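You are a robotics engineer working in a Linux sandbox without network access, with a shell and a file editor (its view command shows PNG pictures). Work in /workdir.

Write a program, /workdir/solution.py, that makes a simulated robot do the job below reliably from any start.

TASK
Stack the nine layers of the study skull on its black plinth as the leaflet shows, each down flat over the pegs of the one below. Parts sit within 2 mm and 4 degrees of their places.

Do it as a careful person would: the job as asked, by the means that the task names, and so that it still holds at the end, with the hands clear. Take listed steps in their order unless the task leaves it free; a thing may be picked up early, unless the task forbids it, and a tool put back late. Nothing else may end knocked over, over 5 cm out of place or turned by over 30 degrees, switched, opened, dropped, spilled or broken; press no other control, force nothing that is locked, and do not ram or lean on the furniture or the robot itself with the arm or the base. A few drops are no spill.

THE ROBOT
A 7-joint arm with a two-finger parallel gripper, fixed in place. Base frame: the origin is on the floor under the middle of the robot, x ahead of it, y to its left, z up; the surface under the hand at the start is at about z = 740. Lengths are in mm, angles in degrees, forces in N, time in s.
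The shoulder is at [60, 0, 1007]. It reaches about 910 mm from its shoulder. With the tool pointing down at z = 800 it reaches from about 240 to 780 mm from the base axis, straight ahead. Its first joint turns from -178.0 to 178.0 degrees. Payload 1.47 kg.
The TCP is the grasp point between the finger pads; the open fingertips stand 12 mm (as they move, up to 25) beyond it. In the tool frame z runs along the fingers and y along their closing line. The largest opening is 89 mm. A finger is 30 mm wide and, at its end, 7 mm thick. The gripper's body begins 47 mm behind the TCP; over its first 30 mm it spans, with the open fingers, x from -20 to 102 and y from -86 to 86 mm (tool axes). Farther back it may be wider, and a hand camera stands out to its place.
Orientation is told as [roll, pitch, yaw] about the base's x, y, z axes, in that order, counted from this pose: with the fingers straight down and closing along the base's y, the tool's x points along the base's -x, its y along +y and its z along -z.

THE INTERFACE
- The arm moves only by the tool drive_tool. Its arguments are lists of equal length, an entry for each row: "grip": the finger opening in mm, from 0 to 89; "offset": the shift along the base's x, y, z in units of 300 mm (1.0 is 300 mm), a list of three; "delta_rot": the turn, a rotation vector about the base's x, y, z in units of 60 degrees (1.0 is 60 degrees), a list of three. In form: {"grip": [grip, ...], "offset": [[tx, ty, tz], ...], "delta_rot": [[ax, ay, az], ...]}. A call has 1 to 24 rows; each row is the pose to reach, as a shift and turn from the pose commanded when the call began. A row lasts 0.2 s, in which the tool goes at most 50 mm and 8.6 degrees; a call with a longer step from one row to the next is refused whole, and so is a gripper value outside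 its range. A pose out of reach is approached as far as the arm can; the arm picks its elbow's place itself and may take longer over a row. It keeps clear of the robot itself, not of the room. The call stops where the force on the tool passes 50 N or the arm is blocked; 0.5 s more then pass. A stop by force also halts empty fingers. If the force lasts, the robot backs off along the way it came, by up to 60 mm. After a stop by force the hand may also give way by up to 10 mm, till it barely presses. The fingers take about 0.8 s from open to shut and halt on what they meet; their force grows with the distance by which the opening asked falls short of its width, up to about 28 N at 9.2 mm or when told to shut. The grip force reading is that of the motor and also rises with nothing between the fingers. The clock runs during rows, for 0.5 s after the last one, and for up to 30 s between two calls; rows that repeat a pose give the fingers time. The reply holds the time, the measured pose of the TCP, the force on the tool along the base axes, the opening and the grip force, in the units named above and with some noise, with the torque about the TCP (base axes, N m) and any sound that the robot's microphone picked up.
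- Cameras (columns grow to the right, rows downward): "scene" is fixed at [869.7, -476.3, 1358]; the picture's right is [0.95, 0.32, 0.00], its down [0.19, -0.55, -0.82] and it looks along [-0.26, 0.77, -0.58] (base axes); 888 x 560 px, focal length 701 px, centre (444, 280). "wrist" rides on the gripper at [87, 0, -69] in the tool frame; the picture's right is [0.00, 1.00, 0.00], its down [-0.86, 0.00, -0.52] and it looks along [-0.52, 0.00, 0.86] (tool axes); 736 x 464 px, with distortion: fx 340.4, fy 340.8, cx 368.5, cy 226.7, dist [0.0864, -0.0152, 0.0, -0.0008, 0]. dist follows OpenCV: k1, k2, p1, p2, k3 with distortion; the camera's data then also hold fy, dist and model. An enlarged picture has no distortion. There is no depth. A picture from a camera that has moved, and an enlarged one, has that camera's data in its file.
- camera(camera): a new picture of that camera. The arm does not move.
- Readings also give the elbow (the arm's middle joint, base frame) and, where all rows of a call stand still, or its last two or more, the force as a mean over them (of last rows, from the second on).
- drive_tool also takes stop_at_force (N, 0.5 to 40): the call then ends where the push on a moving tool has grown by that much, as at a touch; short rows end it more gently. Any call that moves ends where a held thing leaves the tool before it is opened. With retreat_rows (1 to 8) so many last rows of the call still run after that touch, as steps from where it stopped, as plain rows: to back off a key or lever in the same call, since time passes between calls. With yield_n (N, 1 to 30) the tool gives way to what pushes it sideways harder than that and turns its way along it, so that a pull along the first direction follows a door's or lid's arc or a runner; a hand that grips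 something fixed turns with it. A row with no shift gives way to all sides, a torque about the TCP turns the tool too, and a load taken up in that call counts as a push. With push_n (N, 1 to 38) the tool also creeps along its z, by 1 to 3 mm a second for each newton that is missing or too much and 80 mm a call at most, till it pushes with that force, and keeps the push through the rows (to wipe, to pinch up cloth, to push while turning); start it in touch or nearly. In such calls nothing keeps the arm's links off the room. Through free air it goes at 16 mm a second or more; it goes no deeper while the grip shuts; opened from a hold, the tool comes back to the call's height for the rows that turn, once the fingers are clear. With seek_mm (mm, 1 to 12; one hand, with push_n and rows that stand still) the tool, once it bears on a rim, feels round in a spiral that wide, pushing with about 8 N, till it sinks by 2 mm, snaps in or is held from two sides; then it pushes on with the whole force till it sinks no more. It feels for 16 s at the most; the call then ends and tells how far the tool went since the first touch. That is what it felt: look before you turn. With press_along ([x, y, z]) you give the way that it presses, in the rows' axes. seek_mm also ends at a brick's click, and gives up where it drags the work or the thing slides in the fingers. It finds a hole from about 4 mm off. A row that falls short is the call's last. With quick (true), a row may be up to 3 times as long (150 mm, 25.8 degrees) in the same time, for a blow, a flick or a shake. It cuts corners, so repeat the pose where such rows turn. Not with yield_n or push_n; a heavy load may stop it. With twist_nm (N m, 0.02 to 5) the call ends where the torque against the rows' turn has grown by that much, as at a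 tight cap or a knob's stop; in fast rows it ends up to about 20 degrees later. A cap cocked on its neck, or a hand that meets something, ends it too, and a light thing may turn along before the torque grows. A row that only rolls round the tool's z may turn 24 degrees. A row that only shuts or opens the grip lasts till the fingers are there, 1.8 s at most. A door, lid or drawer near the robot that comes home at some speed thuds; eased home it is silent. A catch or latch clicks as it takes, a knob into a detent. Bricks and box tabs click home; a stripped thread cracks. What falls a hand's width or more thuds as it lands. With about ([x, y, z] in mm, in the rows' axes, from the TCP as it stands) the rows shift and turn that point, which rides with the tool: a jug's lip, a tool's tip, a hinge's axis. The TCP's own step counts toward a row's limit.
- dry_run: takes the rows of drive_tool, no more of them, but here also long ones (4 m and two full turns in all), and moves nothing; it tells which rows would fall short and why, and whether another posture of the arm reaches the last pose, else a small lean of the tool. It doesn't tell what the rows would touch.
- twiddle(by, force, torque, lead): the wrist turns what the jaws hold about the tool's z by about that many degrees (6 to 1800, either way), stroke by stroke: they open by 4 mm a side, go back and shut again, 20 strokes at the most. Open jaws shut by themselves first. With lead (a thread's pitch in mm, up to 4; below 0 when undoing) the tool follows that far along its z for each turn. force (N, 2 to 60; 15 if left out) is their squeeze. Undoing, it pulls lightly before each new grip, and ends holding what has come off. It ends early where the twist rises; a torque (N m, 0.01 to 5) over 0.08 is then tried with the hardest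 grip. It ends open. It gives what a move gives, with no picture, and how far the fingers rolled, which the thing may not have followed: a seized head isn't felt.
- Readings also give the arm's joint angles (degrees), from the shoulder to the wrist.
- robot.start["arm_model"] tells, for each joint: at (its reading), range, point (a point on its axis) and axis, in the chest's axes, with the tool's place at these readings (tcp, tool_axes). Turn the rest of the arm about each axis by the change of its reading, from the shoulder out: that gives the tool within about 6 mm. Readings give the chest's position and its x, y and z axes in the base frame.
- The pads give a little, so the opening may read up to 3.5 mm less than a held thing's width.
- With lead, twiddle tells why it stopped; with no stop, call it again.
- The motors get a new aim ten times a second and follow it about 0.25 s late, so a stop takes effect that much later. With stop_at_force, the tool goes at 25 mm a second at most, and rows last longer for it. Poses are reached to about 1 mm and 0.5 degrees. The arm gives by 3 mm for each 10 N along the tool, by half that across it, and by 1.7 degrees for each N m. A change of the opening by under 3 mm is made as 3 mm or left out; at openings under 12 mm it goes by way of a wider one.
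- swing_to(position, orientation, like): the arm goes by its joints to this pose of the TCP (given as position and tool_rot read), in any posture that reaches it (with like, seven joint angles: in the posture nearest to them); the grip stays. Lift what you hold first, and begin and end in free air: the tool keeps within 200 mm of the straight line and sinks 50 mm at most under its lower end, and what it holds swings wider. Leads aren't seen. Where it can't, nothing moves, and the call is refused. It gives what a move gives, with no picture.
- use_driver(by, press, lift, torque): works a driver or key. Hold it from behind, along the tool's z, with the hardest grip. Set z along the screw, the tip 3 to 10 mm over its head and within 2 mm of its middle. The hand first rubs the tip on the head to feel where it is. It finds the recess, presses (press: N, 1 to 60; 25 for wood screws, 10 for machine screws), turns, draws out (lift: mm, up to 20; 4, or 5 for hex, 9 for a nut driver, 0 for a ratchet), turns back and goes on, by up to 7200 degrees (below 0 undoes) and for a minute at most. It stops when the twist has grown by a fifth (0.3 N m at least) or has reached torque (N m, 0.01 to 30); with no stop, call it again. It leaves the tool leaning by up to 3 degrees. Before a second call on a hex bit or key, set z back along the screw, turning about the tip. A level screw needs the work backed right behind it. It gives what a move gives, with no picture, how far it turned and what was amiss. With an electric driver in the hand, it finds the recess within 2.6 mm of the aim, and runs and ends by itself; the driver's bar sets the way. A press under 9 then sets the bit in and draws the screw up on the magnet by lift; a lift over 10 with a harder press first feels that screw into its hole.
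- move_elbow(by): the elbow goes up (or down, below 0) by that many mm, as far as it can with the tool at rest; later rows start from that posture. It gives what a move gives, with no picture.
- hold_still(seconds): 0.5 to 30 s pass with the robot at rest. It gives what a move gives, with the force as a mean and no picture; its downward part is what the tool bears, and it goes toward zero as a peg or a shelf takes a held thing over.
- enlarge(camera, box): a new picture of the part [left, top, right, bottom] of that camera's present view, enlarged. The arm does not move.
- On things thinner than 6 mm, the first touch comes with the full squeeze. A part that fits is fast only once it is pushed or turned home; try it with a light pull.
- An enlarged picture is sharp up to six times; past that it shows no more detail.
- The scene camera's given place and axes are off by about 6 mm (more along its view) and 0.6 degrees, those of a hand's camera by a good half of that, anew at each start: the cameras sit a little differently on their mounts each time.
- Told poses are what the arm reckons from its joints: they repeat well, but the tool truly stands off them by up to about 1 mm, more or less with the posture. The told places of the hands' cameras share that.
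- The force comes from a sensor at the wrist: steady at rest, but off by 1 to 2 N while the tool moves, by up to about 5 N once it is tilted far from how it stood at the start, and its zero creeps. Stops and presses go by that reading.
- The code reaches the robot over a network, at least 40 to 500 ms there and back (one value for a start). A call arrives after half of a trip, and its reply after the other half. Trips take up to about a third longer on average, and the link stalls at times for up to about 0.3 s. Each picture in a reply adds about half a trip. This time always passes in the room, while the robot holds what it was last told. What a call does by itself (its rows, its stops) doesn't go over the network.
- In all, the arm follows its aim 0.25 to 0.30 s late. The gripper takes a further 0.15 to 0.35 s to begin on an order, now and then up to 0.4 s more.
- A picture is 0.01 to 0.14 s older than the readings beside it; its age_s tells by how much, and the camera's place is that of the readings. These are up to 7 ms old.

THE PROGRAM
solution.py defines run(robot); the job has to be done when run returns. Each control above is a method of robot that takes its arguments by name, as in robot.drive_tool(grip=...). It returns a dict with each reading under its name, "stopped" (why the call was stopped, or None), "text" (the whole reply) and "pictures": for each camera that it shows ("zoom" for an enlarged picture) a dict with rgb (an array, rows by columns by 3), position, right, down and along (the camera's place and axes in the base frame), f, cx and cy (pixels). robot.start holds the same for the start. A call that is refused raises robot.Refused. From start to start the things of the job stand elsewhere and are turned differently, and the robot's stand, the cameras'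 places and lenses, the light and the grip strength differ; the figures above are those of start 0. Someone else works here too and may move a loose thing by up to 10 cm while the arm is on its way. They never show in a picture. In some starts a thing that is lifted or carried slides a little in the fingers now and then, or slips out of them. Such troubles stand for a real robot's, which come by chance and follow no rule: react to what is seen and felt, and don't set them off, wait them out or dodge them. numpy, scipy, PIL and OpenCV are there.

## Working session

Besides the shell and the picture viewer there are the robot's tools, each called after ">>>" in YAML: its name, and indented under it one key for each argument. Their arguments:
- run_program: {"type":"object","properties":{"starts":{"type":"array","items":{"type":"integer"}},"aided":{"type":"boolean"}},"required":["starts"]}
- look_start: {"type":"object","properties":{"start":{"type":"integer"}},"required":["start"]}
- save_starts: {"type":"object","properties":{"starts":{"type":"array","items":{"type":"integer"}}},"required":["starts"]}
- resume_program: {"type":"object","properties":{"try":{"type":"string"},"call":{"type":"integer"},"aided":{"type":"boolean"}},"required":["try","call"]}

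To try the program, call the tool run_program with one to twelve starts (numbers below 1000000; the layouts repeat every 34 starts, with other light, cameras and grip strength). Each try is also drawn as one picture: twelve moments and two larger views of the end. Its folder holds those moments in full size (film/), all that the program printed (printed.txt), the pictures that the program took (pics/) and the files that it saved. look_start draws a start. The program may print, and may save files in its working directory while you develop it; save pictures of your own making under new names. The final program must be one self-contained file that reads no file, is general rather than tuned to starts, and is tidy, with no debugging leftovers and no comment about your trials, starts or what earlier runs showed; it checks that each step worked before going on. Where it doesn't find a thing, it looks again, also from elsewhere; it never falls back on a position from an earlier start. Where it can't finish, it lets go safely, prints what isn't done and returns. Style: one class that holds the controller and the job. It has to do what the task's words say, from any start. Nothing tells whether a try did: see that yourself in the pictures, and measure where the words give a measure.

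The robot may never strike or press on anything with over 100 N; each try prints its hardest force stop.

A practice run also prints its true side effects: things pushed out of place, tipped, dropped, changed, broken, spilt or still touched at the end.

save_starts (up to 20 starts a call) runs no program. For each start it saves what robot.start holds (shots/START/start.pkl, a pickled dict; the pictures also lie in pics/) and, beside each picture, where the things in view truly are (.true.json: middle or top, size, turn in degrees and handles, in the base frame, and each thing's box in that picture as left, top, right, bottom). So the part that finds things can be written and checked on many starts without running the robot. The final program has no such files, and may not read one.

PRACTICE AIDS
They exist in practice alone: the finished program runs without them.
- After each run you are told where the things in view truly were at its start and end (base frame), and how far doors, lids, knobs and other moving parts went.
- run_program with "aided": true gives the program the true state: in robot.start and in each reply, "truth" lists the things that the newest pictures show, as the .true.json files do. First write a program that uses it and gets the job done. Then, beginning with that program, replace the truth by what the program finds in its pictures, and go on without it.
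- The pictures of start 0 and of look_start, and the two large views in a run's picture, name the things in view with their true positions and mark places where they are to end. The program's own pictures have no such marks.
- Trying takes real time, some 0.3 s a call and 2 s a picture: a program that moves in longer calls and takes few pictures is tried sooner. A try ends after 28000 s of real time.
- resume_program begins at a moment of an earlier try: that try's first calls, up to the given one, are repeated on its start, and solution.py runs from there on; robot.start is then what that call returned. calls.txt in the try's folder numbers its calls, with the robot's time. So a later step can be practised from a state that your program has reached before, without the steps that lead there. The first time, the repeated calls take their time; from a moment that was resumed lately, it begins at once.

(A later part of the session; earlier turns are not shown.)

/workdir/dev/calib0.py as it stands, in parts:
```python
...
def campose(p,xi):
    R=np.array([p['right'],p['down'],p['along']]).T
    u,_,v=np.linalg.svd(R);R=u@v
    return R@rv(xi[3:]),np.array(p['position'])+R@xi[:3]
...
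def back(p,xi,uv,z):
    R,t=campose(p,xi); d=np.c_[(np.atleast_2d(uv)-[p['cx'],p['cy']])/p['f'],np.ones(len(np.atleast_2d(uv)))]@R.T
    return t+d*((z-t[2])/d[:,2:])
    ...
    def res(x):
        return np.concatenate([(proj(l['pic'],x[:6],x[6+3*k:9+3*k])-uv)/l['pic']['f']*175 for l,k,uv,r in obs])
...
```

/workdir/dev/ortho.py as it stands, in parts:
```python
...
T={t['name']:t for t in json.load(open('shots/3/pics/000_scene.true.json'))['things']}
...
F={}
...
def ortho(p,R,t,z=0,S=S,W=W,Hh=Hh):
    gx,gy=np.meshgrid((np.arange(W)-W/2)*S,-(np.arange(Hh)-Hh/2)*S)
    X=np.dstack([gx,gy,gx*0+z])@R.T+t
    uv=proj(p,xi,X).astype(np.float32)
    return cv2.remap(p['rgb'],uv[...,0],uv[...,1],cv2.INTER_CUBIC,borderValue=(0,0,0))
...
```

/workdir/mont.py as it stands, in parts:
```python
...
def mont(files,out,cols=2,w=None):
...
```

View /workdir/a.png

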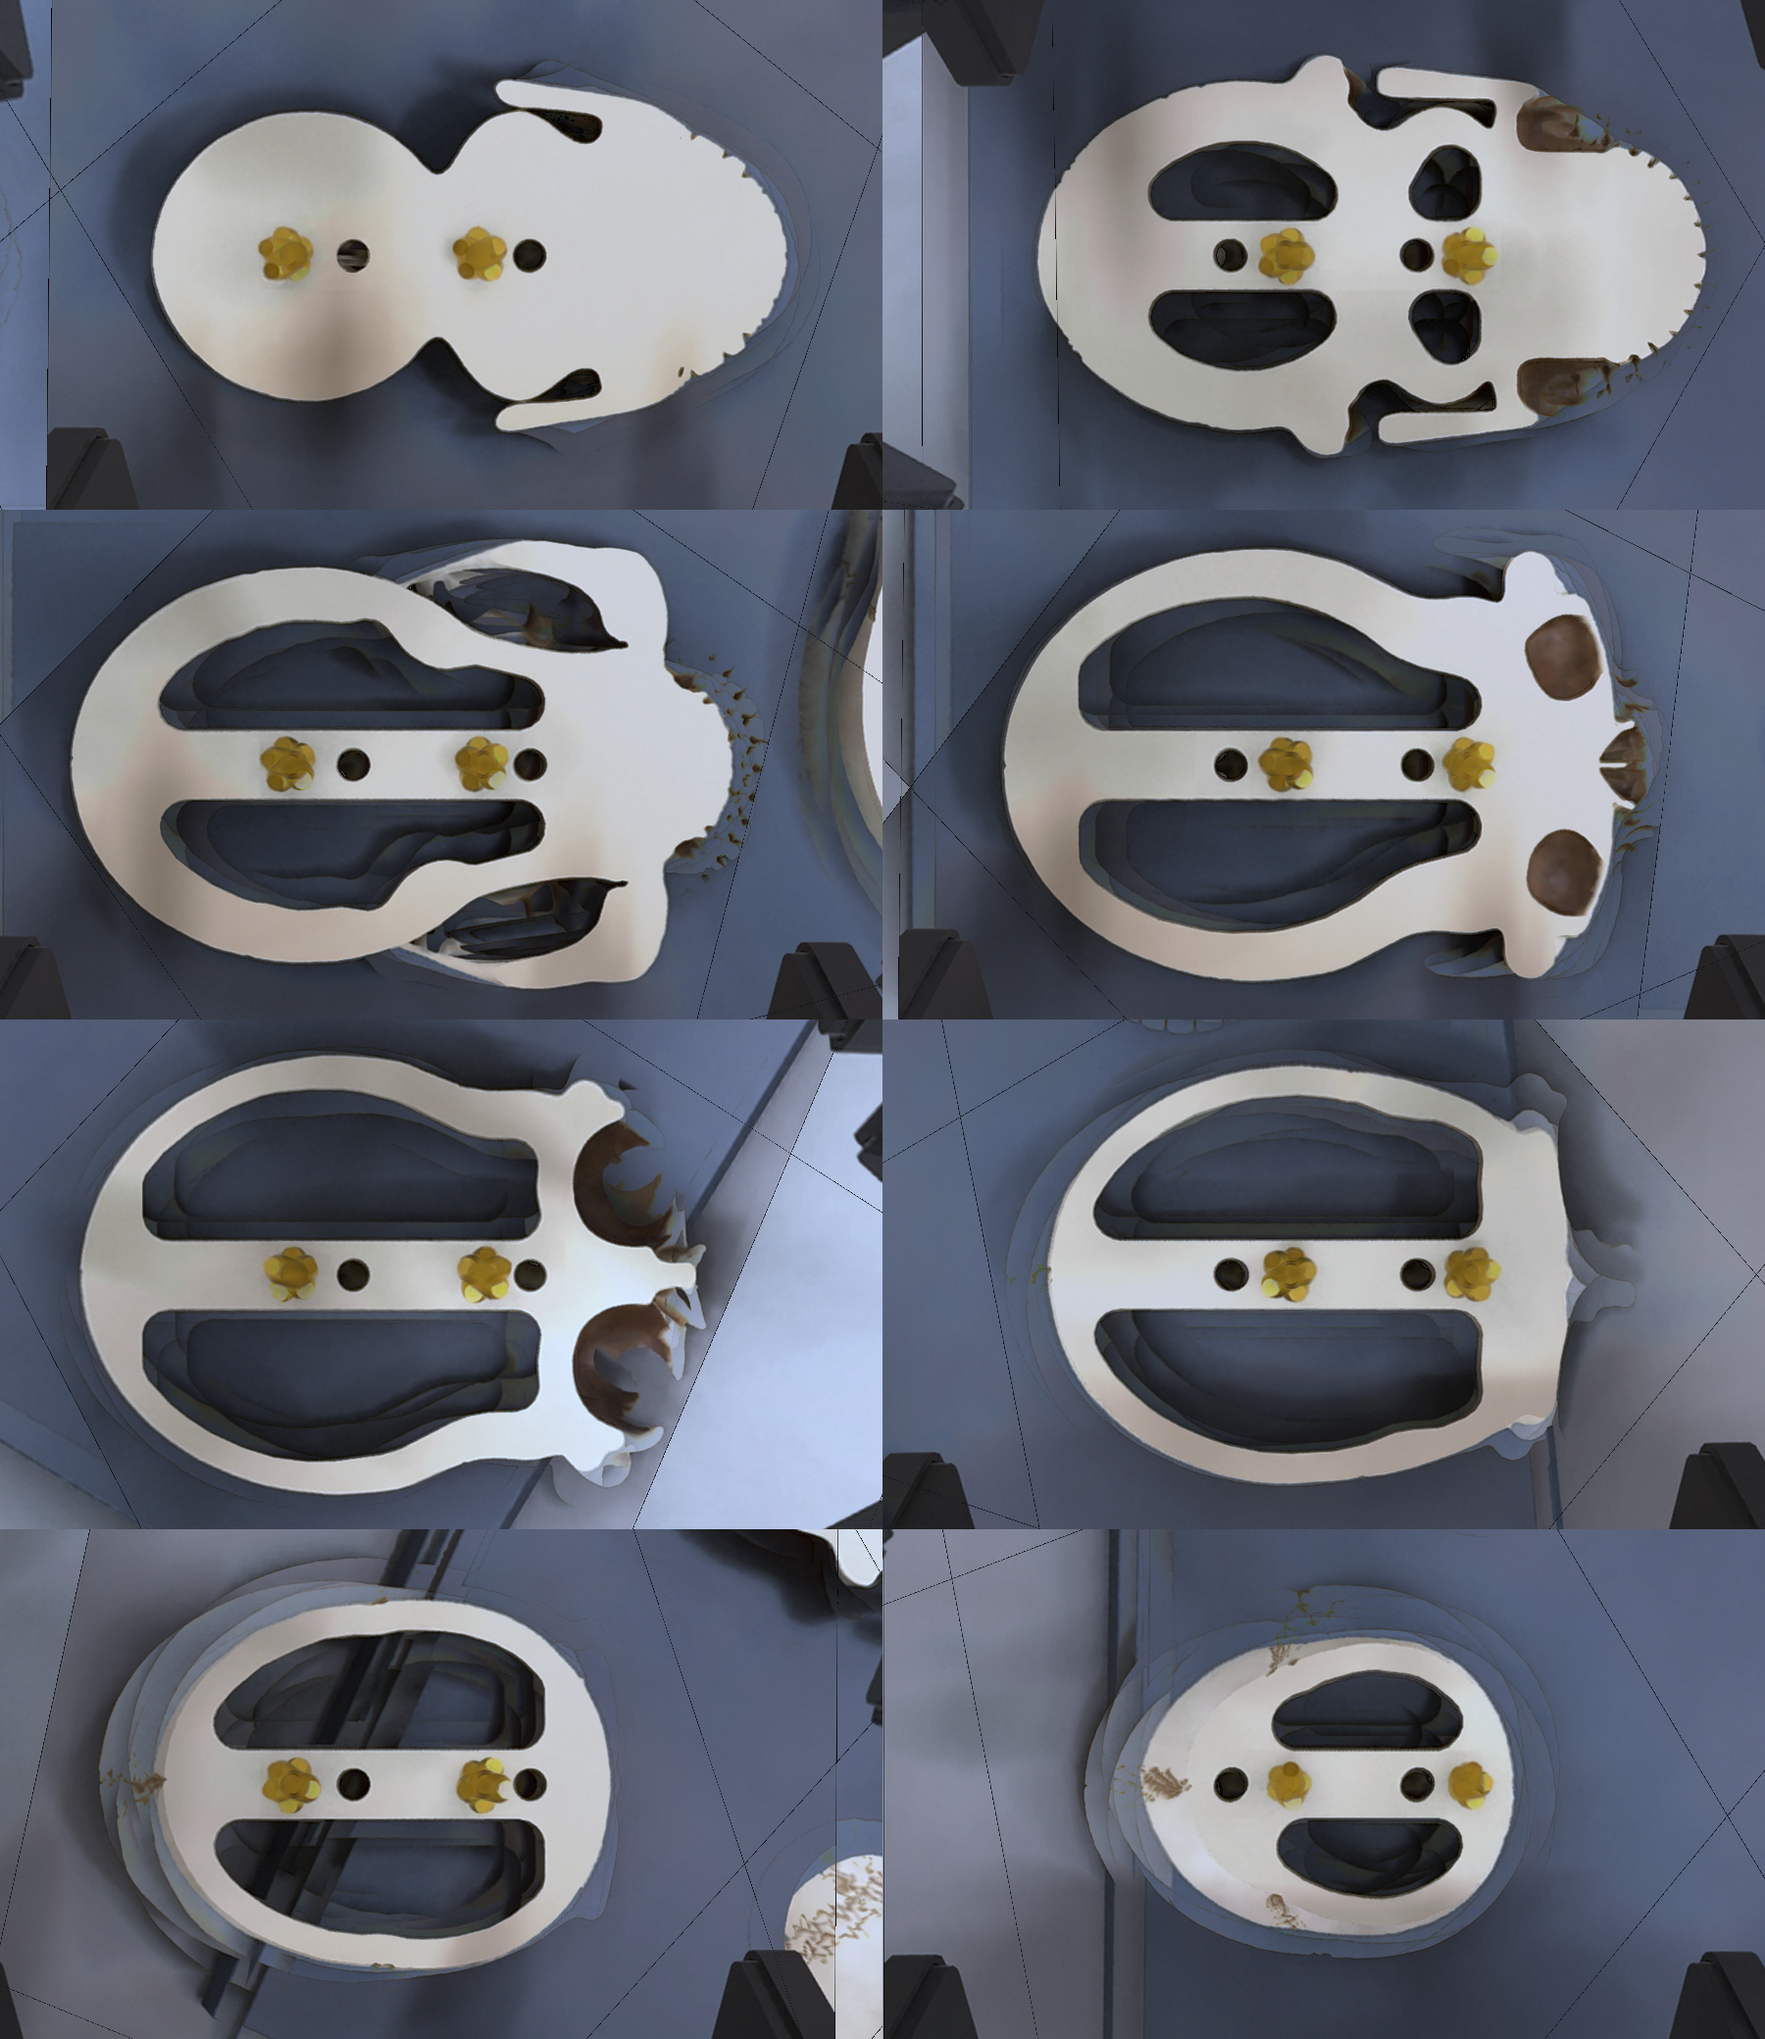

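```bash
cd /workdir; cat > dev/pegs.py <<'E'
from ortho import *
# triangulate the flat tops of pegs and knob from the bright discs
def discs(p):
    im=p['rgb'].astype(np.float32); sat=(im[...,0]-im[...,2])/(im[...,0]+20)
    brass=(sat>.5)&(im[...,0]>40)
    out=[]
    for th in (150,180,205,230):
        near=cv2.dilate(brass.astype(np.uint8),np.ones((15,15)))>0
        m=((im[...,1]>th)&near).astype(np.uint8)
        for c in cv2.findContours(m,cv2.RETR_LIST,cv2.CHAIN_APPROX_NONE)[0]:
            if len(c)<40: continue
            out.append(c[:,0].astype(float))
    return out
for n,(R,t,_) in F.items():
    rays=[]
    z0=t[2]+(29 if 'crown' in n else 6)
    for l in L:
        if l['tag'][0]!=n or not (l['tag'][1].startswith('mid') or l['tag'][1]=='tile' or 'crown' in n): continue
        p=l['pic']; seen=[]
        for c in discs(p):
            X=back(p,xi,c,z0)[:,:2]
            s=np.linalg.lstsq(np.c_[2*X,np.ones(len(X))],(X**2).sum(1),rcond=None)[0]
            r=np.linalg.norm(X-s[:2],axis=1)
            if r.std()<.07 and (1.1<r.mean()<1.9 if 'crown' not in n else 4<r.mean()<6) and all(np.linalg.norm(s[:2]-q)>3 for q in seen):
                seen.append(s[:2]); o=campose(p,xi)[1]; d=np.r_[s[:2],z0]-o
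                rays.append((R.T@(o-t),R.T@d/np.linalg.norm(d),R.T@(np.r_[s[:2],z0]-t),r.mean()))
    for sel in ([r for r in rays if r[2][0]<(0 if 'crown' not in n else 99)],[r for r in rays if r[2][0]>0 and 'crown' not in n]):
        if len(sel)<2: continue
        A=sum(np.eye(3)-np.outer(r[1],r[1]) for r in sel); b=sum((np.eye(3)-np.outer(r[1],r[1]))@r[0] for r in sel)
        print(n,len(sel),np.linalg.solve(A,b).round(2),np.mean([r[3] for r in sel]).round(2))
out=[]
for n,z in (('dome layer',-11.6),('forehead layer',-11.6),('crown layer',0),('skull plinth',0)):
    R,t,d=F[n]
    ims=np.array([ortho(l['pic'],R,t,z,0.22) for l in L if l['tag'][0]==n and (l['tag'][1]=='top' or l['tag'][1].startswith('obl'))]).astype(np.float32)
    ims[ims.max(-1)<5]=np.nan
    out.append(np.nan_to_num((np.nanmin if 'plinth' not in n else np.nanmedian)(ims,0)).clip(0,255).astype(np.uint8)[...,::-1])
mont(out,'a.png',2)
mont([l['pic']['rgb'][...,::-1] for l in L if l['tag'][0]=='skull plinth' and l['tag'][1].startswith('obl')][:4],'b.png',2)
E
python3 dev/pegs.py 2>/dev/null
```

```text
brow layer 3 [-6.58  0.11  8.05] 1.64
brow layer 2 [ -4.87  -1.49 237.8 ] 1.66
chin layer 4 [ 11.77  -1.89 233.41] 1.71
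lower teeth layer 2 [ 12.18   0.77 190.66] 1.62
lower teeth layer 2 [  64.93   -1.19 -372.98] 1.68
forehead layer 3 [-29.8    0.03   6.84] 1.61
forehead layer 2 [-12.76   0.52 185.19] 1.65
dome layer 3 [-6.86  0.16  5.96] 1.62
dome layer 2 [  2.64  -0.84 186.21] 1.66
cheek layer 2 [ -13.91   -0.7  -105.35] 1.65
cheek layer 2 [ 43.18  -0.63 -93.66] 1.68
upper teeth layer 3 [-29.88  -0.05   6.86] 1.61
upper teeth layer 2 [ -1.19  -0.56 185.94] 1.67
crown layer 3 [ 1.81 -0.73 30.83] 5.12
skull plinth 4 [-25.17   1.07   7.12] 1.59
skull plinth 2 [10.94  0.97  6.81] 1.63
```

View /workdir/a.png

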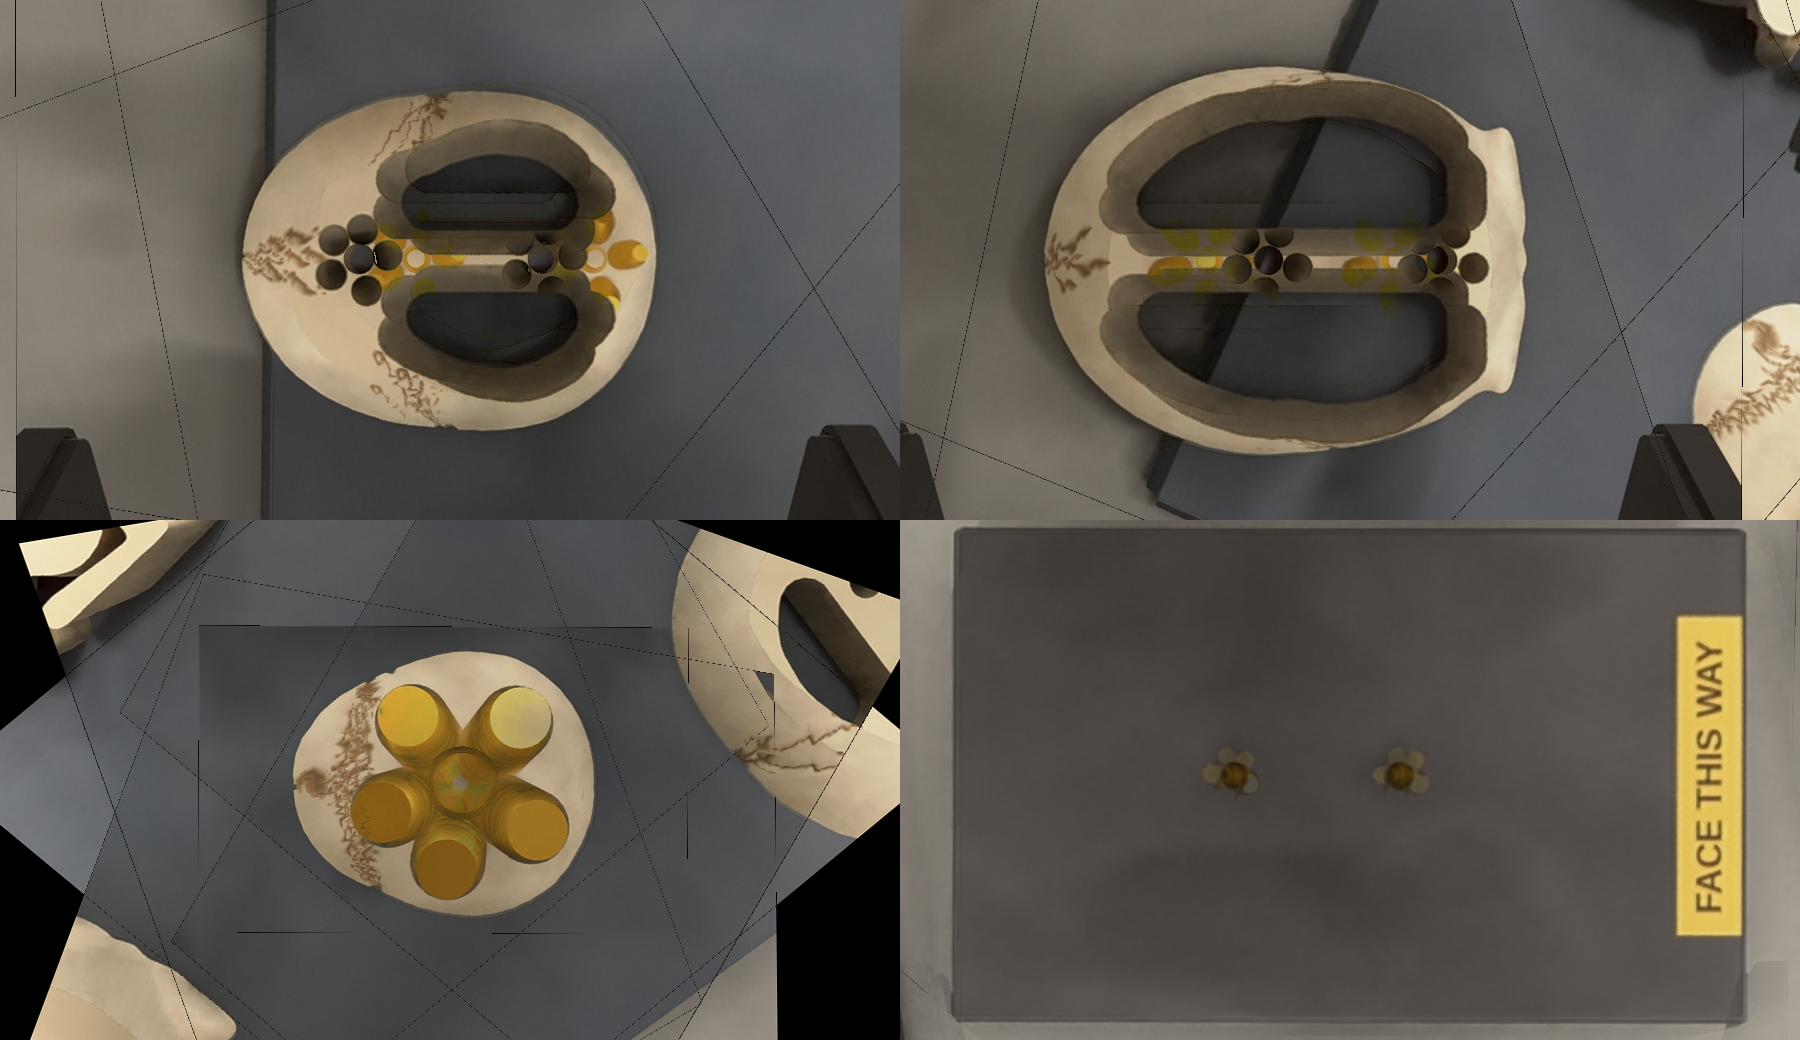

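View /workdir/b.png

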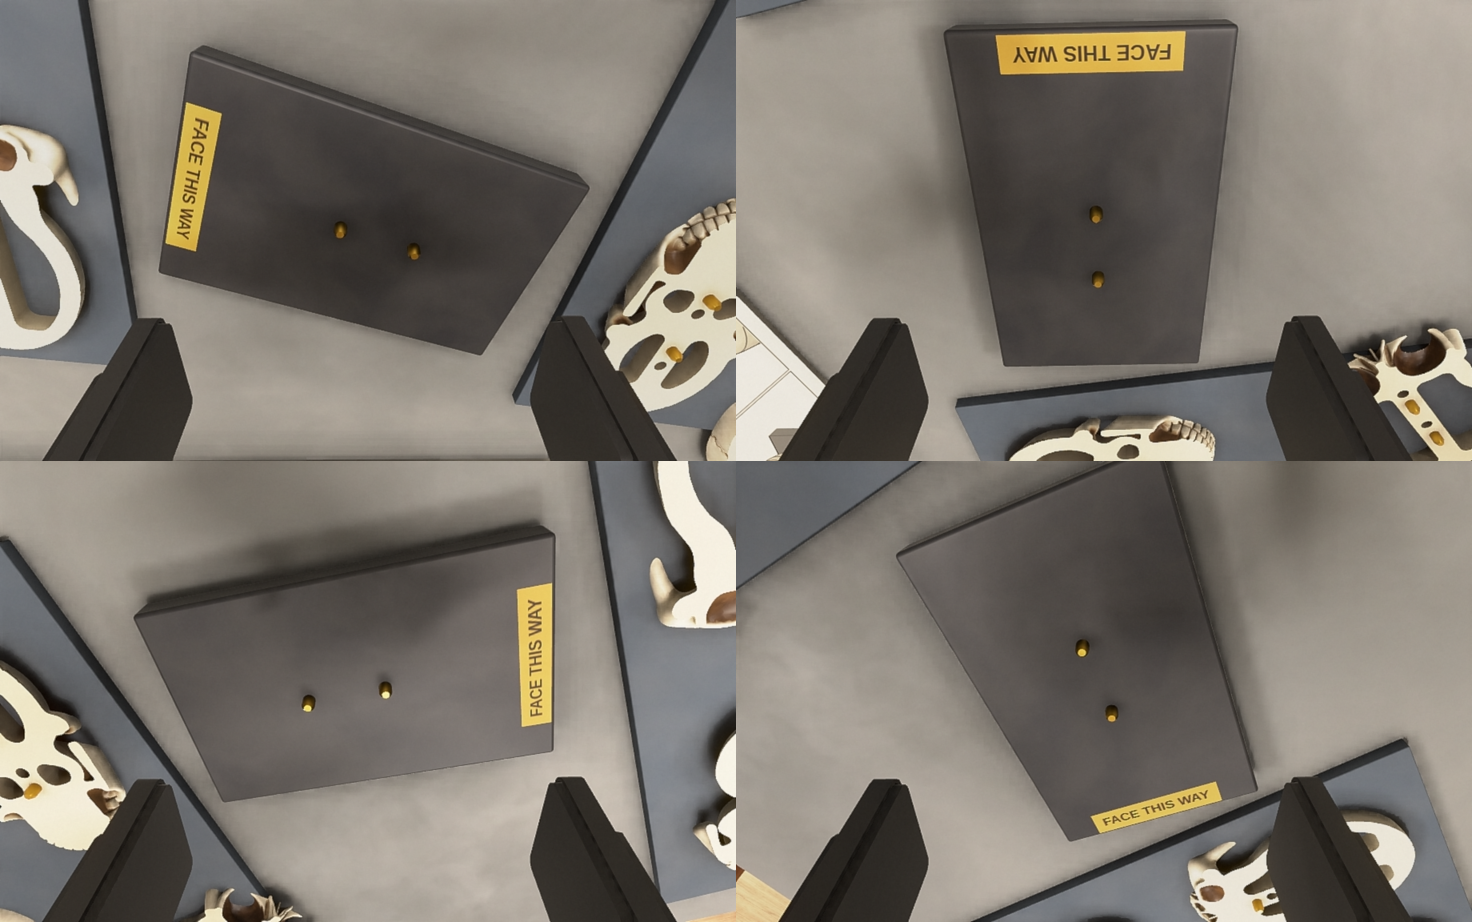

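```bash
cd /workdir; cat > dev/vis.py <<'E'
import numpy as np, cv2
from scipy import fft
from scipy.spatial.transform import Rotation

def frame(R=None, t=(0, 0, 0)):
    T = np.eye(4)
    if R is not None:
        T[:3, :3] = R
    T[:3, 3] = t
    return T

def turn(vector):
    return cv2.Rodrigues(np.radians(np.asarray(vector, float)))[0]

def turn_of(R):
    return Rotation.from_matrix(R[:3, :3]).as_rotvec(degrees=True)

def apply(T, points):
    return points @ T[:3, :3].T + T[:3, 3]

def make_view(picture, camera):
    rgb = cv2.GaussianBlur(picture['rgb'].astype(np.float32), (0, 0), 0.8)
    bright = 0.7 * rgb[..., 0] + 0.3 * rgb[..., 1]
    brass = 255 * (rgb[..., 0] - rgb[..., 2]) / (rgb[..., 0] + 25)
    channels = np.dstack([cv2.Sobel(c, cv2.CV_32F, dx, 1 - dx, scale=1 / 8) for c in (bright, brass) for dx in (1, 0)])
    free = np.zeros(bright.shape, np.uint8)
    free[4:-4, 4:-4] = 1
    return dict(camera=camera, f=picture['f'], centre=np.array([picture['cx'], picture['cy']]), bright=bright, brass=brass, slopes=channels, free=free)

def project(view, points):
    C = view['camera']
    local = (points - C[:3, 3]) @ C[:3, :3]
    depth = np.maximum(local[..., 2], 1.0)
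    return local[..., :2] / depth[..., None] * view['f'] + view['centre'], depth

def sample(image, pixels, mode=cv2.INTER_LINEAR):
    pixels = np.asarray(pixels, np.float32)
    if pixels.ndim == 2:
        return cv2.remap(image, pixels[None], None, mode)[0]
    return cv2.remap(image, pixels, None, mode)

def find_edges(view, model, pose, reach):
    """model rows: x y z nx ny lo hi brass"""
    C = view['camera']
    eye = (C[:3, 3] - pose[:3, 3]) @ pose[:3, :3]
    ray = model[:, :3] - eye
    lean = (ray[:, :2] * model[:, 3:5]).sum(1) / np.maximum(-ray[:, 2], 1e-3)
    points = apply(pose, model[:, :3])
    pixel, depth = project(view, points)
    index = np.flatnonzero((lean >= model[:, 5]) & (lean <= model[:, 6]) & (sample(view['free'], pixel, cv2.INTER_NEAREST) > 0))
    if len(index) < 8:
        return None
    rows, points, pixel, depth = model[index], points[index], pixel[index], depth[index]
    tangent = np.c_[-rows[:, 4], rows[:, 3], np.zeros(len(rows))] @ pose[:3, :3].T
    along = project(view, points + 0.1 * tangent)[0] - pixel
    normal = np.c_[-along[:, 1], along[:, 0]] / (np.linalg.norm(along, axis=1)[:, None] + 1e-9)
    size = depth / view['f']
    half = int(np.clip(reach / np.median(size), 3, 60))
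    steps = np.arange(-half - 1, half + 2)
    line = pixel[:, None] + steps[None, :, None] * normal[:, None]
    slope = sample(view['slopes'], line)
    slope = np.where(rows[:, 7, None, None] > 0, slope[..., 2:], slope[..., :2])
    fall = -(slope * normal[:, None]).sum(2)
    across = np.abs(slope[..., 0] * normal[:, None, 1] - slope[..., 1] * normal[:, None, 0])
    a, b, c = fall[:, :-2], fall[:, 1:-1], fall[:, 2:]
    peak = (b >= a) & (b > c) & (b > 1.6 * across[:, 1:-1]) & (sample(view['free'], line[:, 1:-1], cv2.INTER_NEAREST) > 0)
    merit = np.where(peak, b, 0) * np.exp(-(steps[1:-1] / half) ** 2)
    best = merit.argmax(1)
    each = np.arange(len(best))
    a, b, c = a[each, best], b[each, best], c[each, best]
    found = (merit[each, best] > 0) & (b > max(2.0, 0.15 * np.percentile(b, 75)))
    shift = steps[1:-1][best] + 0.5 * (a - c) / np.minimum(a - 2 * b + c, -1e-6)
    edge = (pixel + shift[:, None] * normal - view['centre']) / view['f']
    plane = np.c_[normal, -(normal * edge).sum(1)]
    plane = plane / np.linalg.norm(plane, axis=1)[:, None] @ C[:3, :3].T
    return dict(seen=len(index), index=index[found], plane=plane[found], level=plane[found] @ C[:3, 3], size=size[found], allindex=index)

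def fit(views, model, pose, reaches=(6, 3, 1.5, 0.8), spread=(30, 30, 30, 15, 15, 15), swell=0.0):
    start, pose = pose, pose.copy()
    prior = np.r_[1 / np.array(spread, float) ** 2, 1 / 0.05 ** 2]
    for reach in reaches:
        found = [e for e in (find_edges(v, model, pose, reach) for v in views) if e]
        if sum(len(e['index']) for e in found) < 12:
            return dict(pose=pose, support=0.0, seen=0, count=0, error=9.9, sigma=np.full(6, 99.0), swell=0)
        index, plane, level, size = (np.concatenate([e[k] for e in found]) for k in ('index', 'plane', 'level', 'size'))
        for scale in (1.0, 0.6, 0.4, 0.25, 0.25):
            points = apply(pose, model[index, :3])
            miss = (points * plane).sum(1) - level + swell * size
            width = np.maximum(scale * reach, 0.6 * size)
            weight = 1 / (1 + (miss / width) ** 2) ** 2 / (2 * width) ** 2
            J = np.c_[plane, np.radians(np.cross(points - pose[:3, 3], plane)), size]
            drift = np.r_[pose[:3, 3] - start[:3, 3], turn_of(pose[:3, :3] @ start[:3, :3].T), swell - 0.15]
            H = J.T @ (J * weight[:, None]) + np.diag(prior)
            step = -np.linalg.solve(H, J.T @ (weight * miss) + prior * drift)
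            pose = frame(turn(step[3:6]) @ pose[:3, :3], pose[:3, 3] + step[:3])
            swell += step[6]
    close = np.abs(miss) < np.maximum(0.35, 0.8 * size)
    seen = sum(e['seen'] for e in found)
    return dict(pose=pose, support=close.sum() / seen, seen=seen, count=int(close.sum()), error=float(np.sqrt(np.mean(miss[close] ** 2))) if close.any() else 9.9,
                sigma=np.sqrt(np.diag(np.linalg.inv(H)))[:6], swell=swell, index=index, miss=miss, plane=plane)

def trace(corners, z, lean=(-99, 99), closed=True, brass=0, gap=1.0):
    c = np.asarray(corners, float).reshape(-1, 2)
    if closed:
        c = np.vstack([c, c[:1]])
    run = np.r_[0, np.cumsum(np.linalg.norm(np.diff(c, axis=0), axis=1))]
    n = max(int(run[-1] / gap), 1)
    s = (np.arange(n) + 0.5) * run[-1] / n
    at = lambda s: np.c_[np.interp(s, run, c[:, 0]), np.interp(s, run, c[:, 1])]
    d = at(s + 0.5) - at(s - 0.5)
    d /= np.linalg.norm(d, axis=1)[:, None]
    return np.c_[at(s), np.full(n, z), d[:, 1], -d[:, 0], np.tile([*lean, brass], (n, 1))]

def ring(x, z, radius, lean=(-99, 99), brass=0, count=32):
    a = np.arange(count) * 2 * np.pi / count
    n = np.c_[np.cos(a), np.sin(a)]
    return np.c_[[x, 0] + abs(radius) * n, np.full(count, z), np.sign(radius) * n, np.tile([*lean, brass], (count, 1))]

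def draw(rgb, view, model, res):
    im = np.ascontiguousarray(rgb[..., ::-1]).copy()
    e = find_edges(view, model, res['pose'], 0.8)
    if not e: return im
    uv = project(view, apply(res['pose'], model[:, :3]))[0]
    miss = (apply(res['pose'], model[e['index'], :3]) * e['plane']).sum(1) - e['level'] + res['swell'] * e['size']
    good = set(e['index'][np.abs(miss) < np.maximum(.35, .8 * e['size'])])
    for i in e['allindex']:
        cv2.circle(im, tuple(np.round(uv[i] * 16).astype(int).tolist()), 18, (0, 200, 0) if i in good else (0, 0, 255), -1, cv2.LINE_AA, 4)
    cv2.putText(im, f"s{res['support']:.2f} n{res['count']} e{res['error']:.2f}", (5, 20), 0, .6, (255, 0, 255), 2)
    return im
E
cat > dev/build.py <<'E'
from ortho import *
from vis import *
from scipy.ndimage import gaussian_filter1d, median_filter
import warnings; warnings.simplefilter('ignore')
def views_of(n,kinds):
    return [(l,make_view(l['pic'],frame(*campose(l['pic'],xi)))) for l in L if l['tag'][0]==n and any(l['tag'][1].startswith(k) for k in kinds)]
def contours(n,z,th=135):
    R,t,d=F[n]; S=.1;W=1700;H=1100
    ims=np.array([ortho(l['pic'],R,t,z,S,W,H) for l in L if l['tag'][0]==n and (l['tag'][1]=='top' or l['tag'][1].startswith('obl'))]).astype(np.float32)[...,0]
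    ims[cv2.erode((ims>4).astype(np.uint8).transpose(1,2,0),np.ones((9,9))).transpose(2,0,1)==0]=np.nan
    ref=np.nanpercentile(ims[:,H//2-150:H//2+150,W//2-200:W//2+200],85,axis=(1,2))
    m=np.nan_to_num(np.nanmin(ims*(200/ref)[:,None,None],0))
    m=(m>th).astype(np.uint8)
    if z==0 and 'crown' not in n: m[H//2-62:H//2+62,W//2-380:W//2+350]=1
    m=cv2.morphologyEx(m,cv2.MORPH_CLOSE,cv2.getStructuringElement(2,(15,15)))
    m=cv2.morphologyEx(m,cv2.MORPH_OPEN,cv2.getStructuringElement(2,(11,11)))
    k,lab,st,_=cv2.connectedComponentsWithStats(m); 
    cnt=np.bincount(lab[H//2-300:H//2+300,W//2-300:W//2+300].ravel());cnt[0]=0
    m=(lab==cnt.argmax()).astype(np.uint8)
    cs,hi=cv2.findContours(m,cv2.RETR_CCOMP,cv2.CHAIN_APPROX_NONE)
    out=[]
    for c,h in zip(cs,hi[0]):
        if cv2.contourArea(c)<9000: continue
        c=(c[:,0]-[W/2,H/2])*[S,-S]; c=gaussian_filter1d(c,4,axis=0,mode='wrap')
        area=np.sum(c[:,0]*np.roll(c[:,1],-1)-c[:,1]*np.roll(c[:,0],-1))
        outer=h[3]<0
        if (area>0)!=outer: c=c[::-1]
        out.append((outer,c))
    return sorted(out,key=lambda o:not o[0])
M={}
ims=[]
for n in ['chin','lower teeth','upper teeth','cheek','eye','brow','forehead','dome','crown']:
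    N=n+' layer'; R,t,d=F[N]
    lines=[]
    if n!='crown':
        for outer,c in contours(N,0,105 if n in('chin','upper teeth','cheek') else 120):
            if outer and n=='dome': continue
            lines.append(dict(c=c,z=0,lean=(.55,99) if outer and n=='forehead' else (-99,99),outer=outer))
    if n in('dome','forehead','crown'):
        z=-11.5 if n!='crown' else .3
        lines.append(dict(c=contours(N,z,120)[0][1],z=z,lean=(-99,{'dome':.3,'forehead':.05,'crown':.8}[n]),outer=True))
    for l in lines: l['c']=trace(l['c'],0,gap=.7)[:,:2]
    V=views_of(N,['top','obl','tile','tr'])
    h=round(d)/2
    extra=[ring(s*h,0,-3.0) for s in(-1,1)] if n!='crown' else []
    for it in range(4):
        blocks=[]
        for l in lines:
            c=l['c']; dd=gaussian_filter1d(np.roll(c,-1,0)-np.roll(c,1,0),.7,axis=0,mode='wrap'); dd/=np.linalg.norm(dd,axis=1)[:,None]
            blocks.append(np.c_[c,np.full(len(c),l['z']),dd[:,1],-dd[:,0],np.tile([*l['lean'],0],(len(c),1))])
        model=np.vstack(blocks+extra)
        off=np.full((len(V),len(model)),np.nan); seen=np.zeros_like(off,bool); rs=[]
        for i,(l,v) in enumerate(V):
            r=fit([v],model,frame(R,t),(1.5,.8,.8),(.15,.15,.15,.03,.03,.03) if it<3 else (9,9,9,9,9,9),0.15); rs.append(r)
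            e=find_edges(v,model,r['pose'],.8)
            if not e: continue
            miss=(apply(r['pose'],model[e['index'],:3])*e['plane']).sum(1)-e['level']+.15*e['size']
            k=((np.c_[model[e['index'],3:5],0*miss]@r['pose'][:3,:3].T)*e['plane']).sum(1)
            off[i,e['index']]=-miss/k; seen[i,e['allindex']]=True
        med=np.nan_to_num(np.nanmedian(off,0)); ok=(np.abs(off-med)<.25).sum(0)/np.maximum(seen.sum(0),1)
        a=0
        for l,b in zip(lines,blocks):
            m=med[a:a+len(b)]
            if it<3: l['c']=b[:,:2]+gaussian_filter1d(median_filter(m,3,mode='wrap'),.6,mode='wrap')[:,None]*b[:,3:5]
            l['ok']=ok[a:a+len(b)]; a+=len(b)
    print(n,'hole',np.mean(med[a:]).round(3),'support',np.mean([r['support'] for r in rs]).round(2),'err',np.mean([r['error'] for r in rs]).round(3))
    D=np.array([np.r_[R.T@(r['pose'][:3,3]-t),turn_of(R.T@r['pose'][:3,:3])] for r,(l,v) in zip(rs,V) if l['tag'][1]!='tile'])
    print('   mean',D.mean(0).round(2),'sd',D.std(0).round(2))
    M[n]=lines
    im=ortho(V[0][0]['pic'],R,t,0,.2,760,500)[...,::-1].copy()
    for l in lines:
        for p,o in zip(l['c'],l['ok']): cv2.circle(im,(int(round(380+p[0]*5)),int(round(250-p[1]*5))),1,(0,180,0) if o>.6 else (0,0,255),-1)
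    ims.append(im)
pickle.dump(M,open('dev/lines.pkl','wb'))
mont(ims,'a.png',3,660)
E
time python3 dev/build.py
```

```text
chin hole -0.296 support 0.85 err 0.099
   mean [-0.02  0.04  0.06  0.05 -0.02 -0.  ] sd [0.12 0.14 0.18 0.17 0.1  0.03]
lower teeth hole -0.292 support 0.97 err 0.079
   mean [ 0.01 -0.04  0.1  -0.01 -0.   -0.01] sd [0.13 0.15 0.08 0.06 0.07 0.02]
upper teeth hole -0.286 support 0.88 err 0.068
   mean [-0.12 -0.05  0.01  0.01  0.03 -0.01] sd [0.11 0.1  0.09 0.04 0.07 0.02]
cheek hole -0.284 support 0.94 err 0.075
   mean [-0.14  0.03  0.04  0.01  0.05 -0.01] sd [0.14 0.1  0.12 0.06 0.06 0.02]
eye hole -0.287 support 0.8 err 0.064
   mean [-0.06  0.11  0.01  0.03  0.02 -0.01] sd [0.12 0.11 0.11 0.03 0.05 0.02]
brow hole -0.286 support 0.87 err 0.083
   mean [-0.06  0.1  -0.02  0.05 -0.01 -0.01] sd [0.25 0.08 0.19 0.09 0.07 0.03]
forehead hole -0.276 support 0.85 err 0.088
   mean [-0.05 -0.02 -0.04 -0.04 -0.05 -0.01] sd [0.13 0.08 0.15 0.05 0.22 0.02]
dome hole -0.274 support 0.88 err 0.06
   mean [-0.17 -0.22 -0.01 -0.    0.02  0.  ] sd [0.16 0.2  0.22 0.07 0.07 0.05]
crown hole nan support 0.99 err 0.02
   mean [-0.01 -0.03  0.09 -0.03  0.02 -0.02] sd [0.11 0.08 0.13 0.06 0.05 0.02]
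real	0m17.488s
user	0m16.149s
sys	0m1.897s
```

View /workdir/a.png

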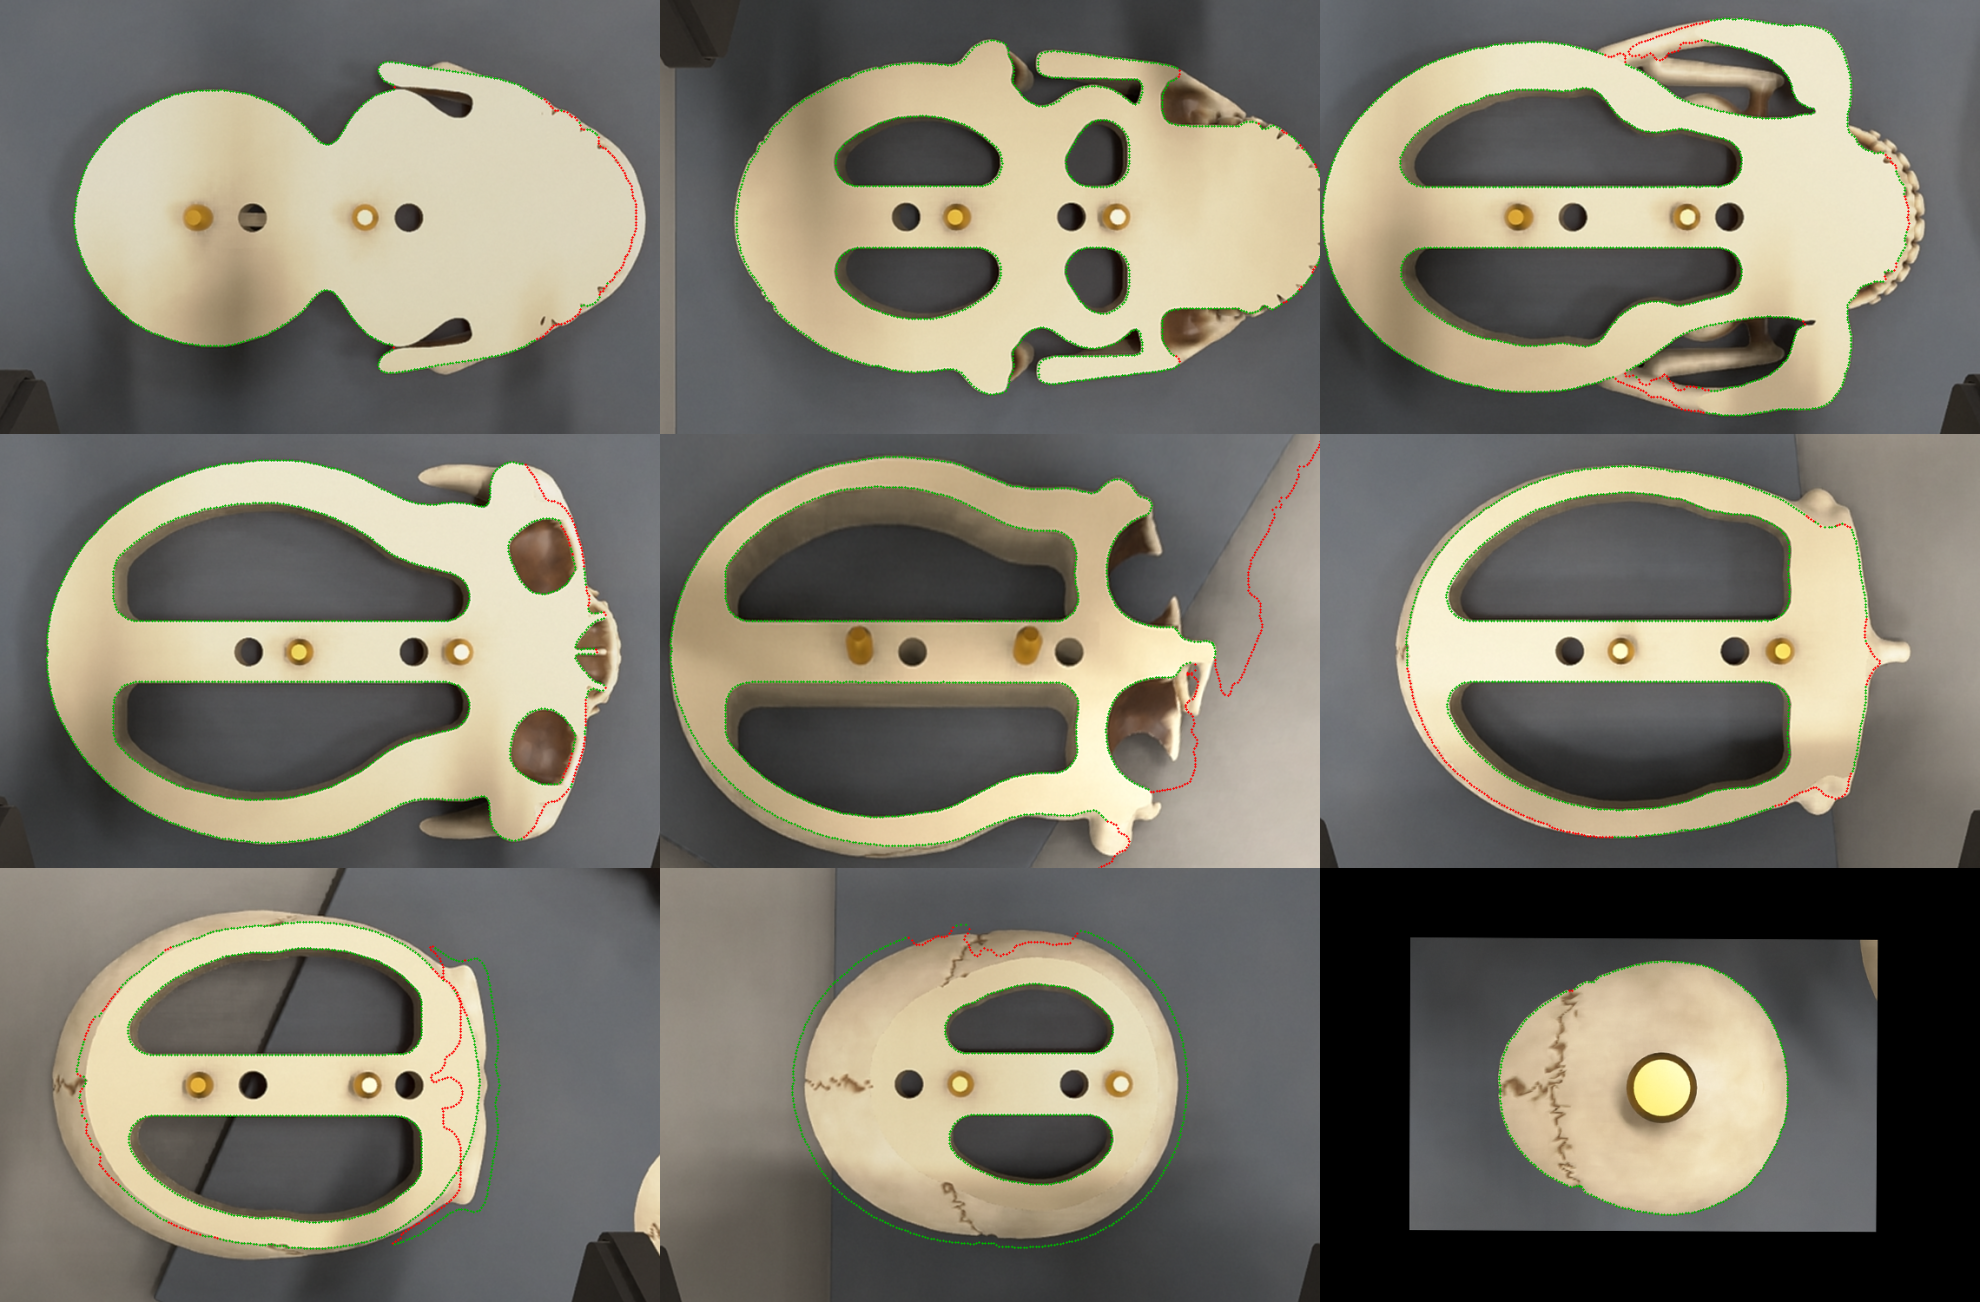

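```bash
cd /workdir; python3 - <<'E'
s=open('dev/build.py').read()
s=s.replace("105 if n in('chin','upper teeth','cheek') else 120","{'chin':105,'upper teeth':105,'cheek':105,'eye':150,'forehead':135}.get(n,120)")
s=s.replace("lines.append(dict(c=contours(N,z,120)[0][1],z=z","c=contours(N,z,120)[0][1]\n        if n=='forehead': c=fore()\n        if n=='dome':\n            k=c[c[:,1]<=0]; k=k[np.argsort(np.arctan2(k[:,1],k[:,0]))]; c=np.vstack([k,(k*[1,-1])[::-1]])\n        lines.append(dict(c=c,z=z")
s=s.replace("M={}\n","""def fore():
    R,t,d=F['forehead layer']; l=[l for l in L if l['tag']==('forehead layer','top')][0]
    im=ortho(l['pic'],R,t,-11.5,.1,1700,1100).astype(float)
    m=((im[...,0]-im[...,2]>28)&(im[...,0]>135)).astype(np.uint8); m[500:600,200:1000]|=(im[500:600,200:1000,0]>150)
    m=cv2.morphologyEx(cv2.morphologyEx(m,cv2.MORPH_OPEN,np.ones((5,5))),cv2.MORPH_CLOSE,cv2.getStructuringElement(2,(25,25)))
    c=max(cv2.findContours(m,cv2.RETR_EXTERNAL,cv2.CHAIN_APPROX_NONE)[0],key=cv2.contourArea)
    c=gaussian_filter1d((c[:,0]-[850,550])*[.1,-.1],4,axis=0,mode='wrap')
    return c if np.sum(c[:,0]*np.roll(c[:,1],-1)-c[:,1]*np.roll(c[:,0],-1))>0 else c[::-1]
M={}
""")
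s=s.replace("ring(s*h,0,-3.0)","ring(s*h,0,-3.3)")
s=s.replace("    M[n]=lines\n","""    M[n]=lines
    from scipy.spatial import cKDTree
    P=np.vstack([l['c'][l['ok']>.6] for l in lines]); dense=np.vstack([trace(l['c'],0,gap=.05)[:,:2] for l in lines])
    dd=cKDTree(dense).query(P*[1,-1])[0]; print('   asym',np.percentile(dd,[50,75,90,97]).round(2))
""")
open('dev/build.py','w').write(s)
E
python3 dev/build.py
cat > dev/knob.py <<'E'
from ortho import *
from vis import *
R,t,_=F['crown layer']
V=[make_view(l['pic'],frame(*campose(l['pic'],xi))) for l in L if l['tag'][0]=='crown layer' and l['tag'][1][:3] in('obl','mid')]
a=np.arange(48)*np.pi/24
best=None
def prof(c):
    out=[]
    for z in np.arange(8,32,1.):
        rr=np.arange(0,9,.05)
        P=np.stack([c[0]+rr[:,None]*np.cos(a),c[1]+rr[:,None]*np.sin(a),np.full((len(rr),48),z)],-1)
        ok=np.ones(len(rr),bool)
        for v in V:
            uv=project(v,P@R.T+t)[0]; ok&=((sample(v['brass'],uv)>105)|(sample(v['free'],uv)<1)).mean(1)>.97
        out.append(rr[ok].max() if ok.any() else 0)
    return np.array(out)
best=max(((prof([x,y])[8:18].sum(),x,y) for x in np.arange(1.4,2.6,.2) for y in np.arange(-1.2,0,.2)))
print(best,dict(zip(range(8,32),prof(best[1:]).round(2).tolist())))
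E
python3 dev/knob.py
```

```text
chin hole -0.003 support 0.88 err 0.054
   mean [-0.08  0.01  0.02  0.09 -0.03 -0.  ] sd [0.13 0.14 0.14 0.1  0.08 0.03]
   asym [0.08 0.15 0.23 0.34]
lower teeth hole 0.006 support 0.97 err 0.038
   mean [ 0.01 -0.04  0.09 -0.01 -0.   -0.01] sd [0.13 0.15 0.07 0.06 0.07 0.02]
   asym [0.07 0.12 0.2  0.28]
upper teeth hole 0.006 support 0.89 err 0.039
   mean [-0.09 -0.04  0.01  0.01  0.05 -0.01] sd [0.11 0.1  0.08 0.05 0.06 0.01]
   asym [0.07 0.12 0.18 0.33]
cheek hole 0.007 support 0.95 err 0.042
   mean [-0.11  0.02  0.04  0.01  0.07 -0.01] sd [0.14 0.1  0.12 0.06 0.05 0.02]
   asym [0.04 0.09 0.15 0.23]
eye hole 0.011 support 0.93 err 0.038
   mean [-0.06  0.09  0.09  0.05  0.03 -0.01] sd [0.12 0.11 0.11 0.03 0.05 0.02]
   asym [0.12 0.17 0.25 0.39]
brow hole 0.005 support 0.89 err 0.05
   mean [-0.05  0.09 -0.    0.06  0.01 -0.01] sd [0.25 0.08 0.18 0.08 0.04 0.03]
   asym [0.06 0.12 0.2  0.42]
forehead hole 0.011 support 0.99 err 0.035
   mean [-0.06 -0.04 -0.1  -0.03  0.07 -0.02] sd [0.15 0.08 0.16 0.06 0.06 0.01]
   asym [0.08 0.15 0.24 0.51]
dome hole 0.014 support 0.71 err 0.041
   mean [-0.1  -0.1   0.04 -0.05  0.08 -0.03] sd [0.17 0.2  0.23 0.06 0.06 0.04]
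   asym [0.18 0.28 0.4  0.86]
crown hole nan support 0.99 err 0.02
   mean [-0.01 -0.03  0.09 -0.03  0.02 -0.02] sd [0.11 0.08 0.13 0.06 0.05 0.02]
   asym [0.93 1.16 1.27 1.34]
(np.float64(66.60000000000001), np.float64(2.1999999999999997), np.float64(-0.8)) {8: 2.75, 9: 3.3, 10: 3.85, 11: 4.4, 12: 4.8, 13: 5.15, 14: 5.55, 15: 5.85, 16: 6.25, 17: 6.6, 18: 6.65, 19: 6.7, 20: 6.75, 21: 6.75, 22: 6.75, 23: 6.75, 24: 6.7, 25: 6.7, 26: 6.45, 27: 6.15, 28: 5.85, 29: 5.5, 30: 4.95, 31: 4.25}
```

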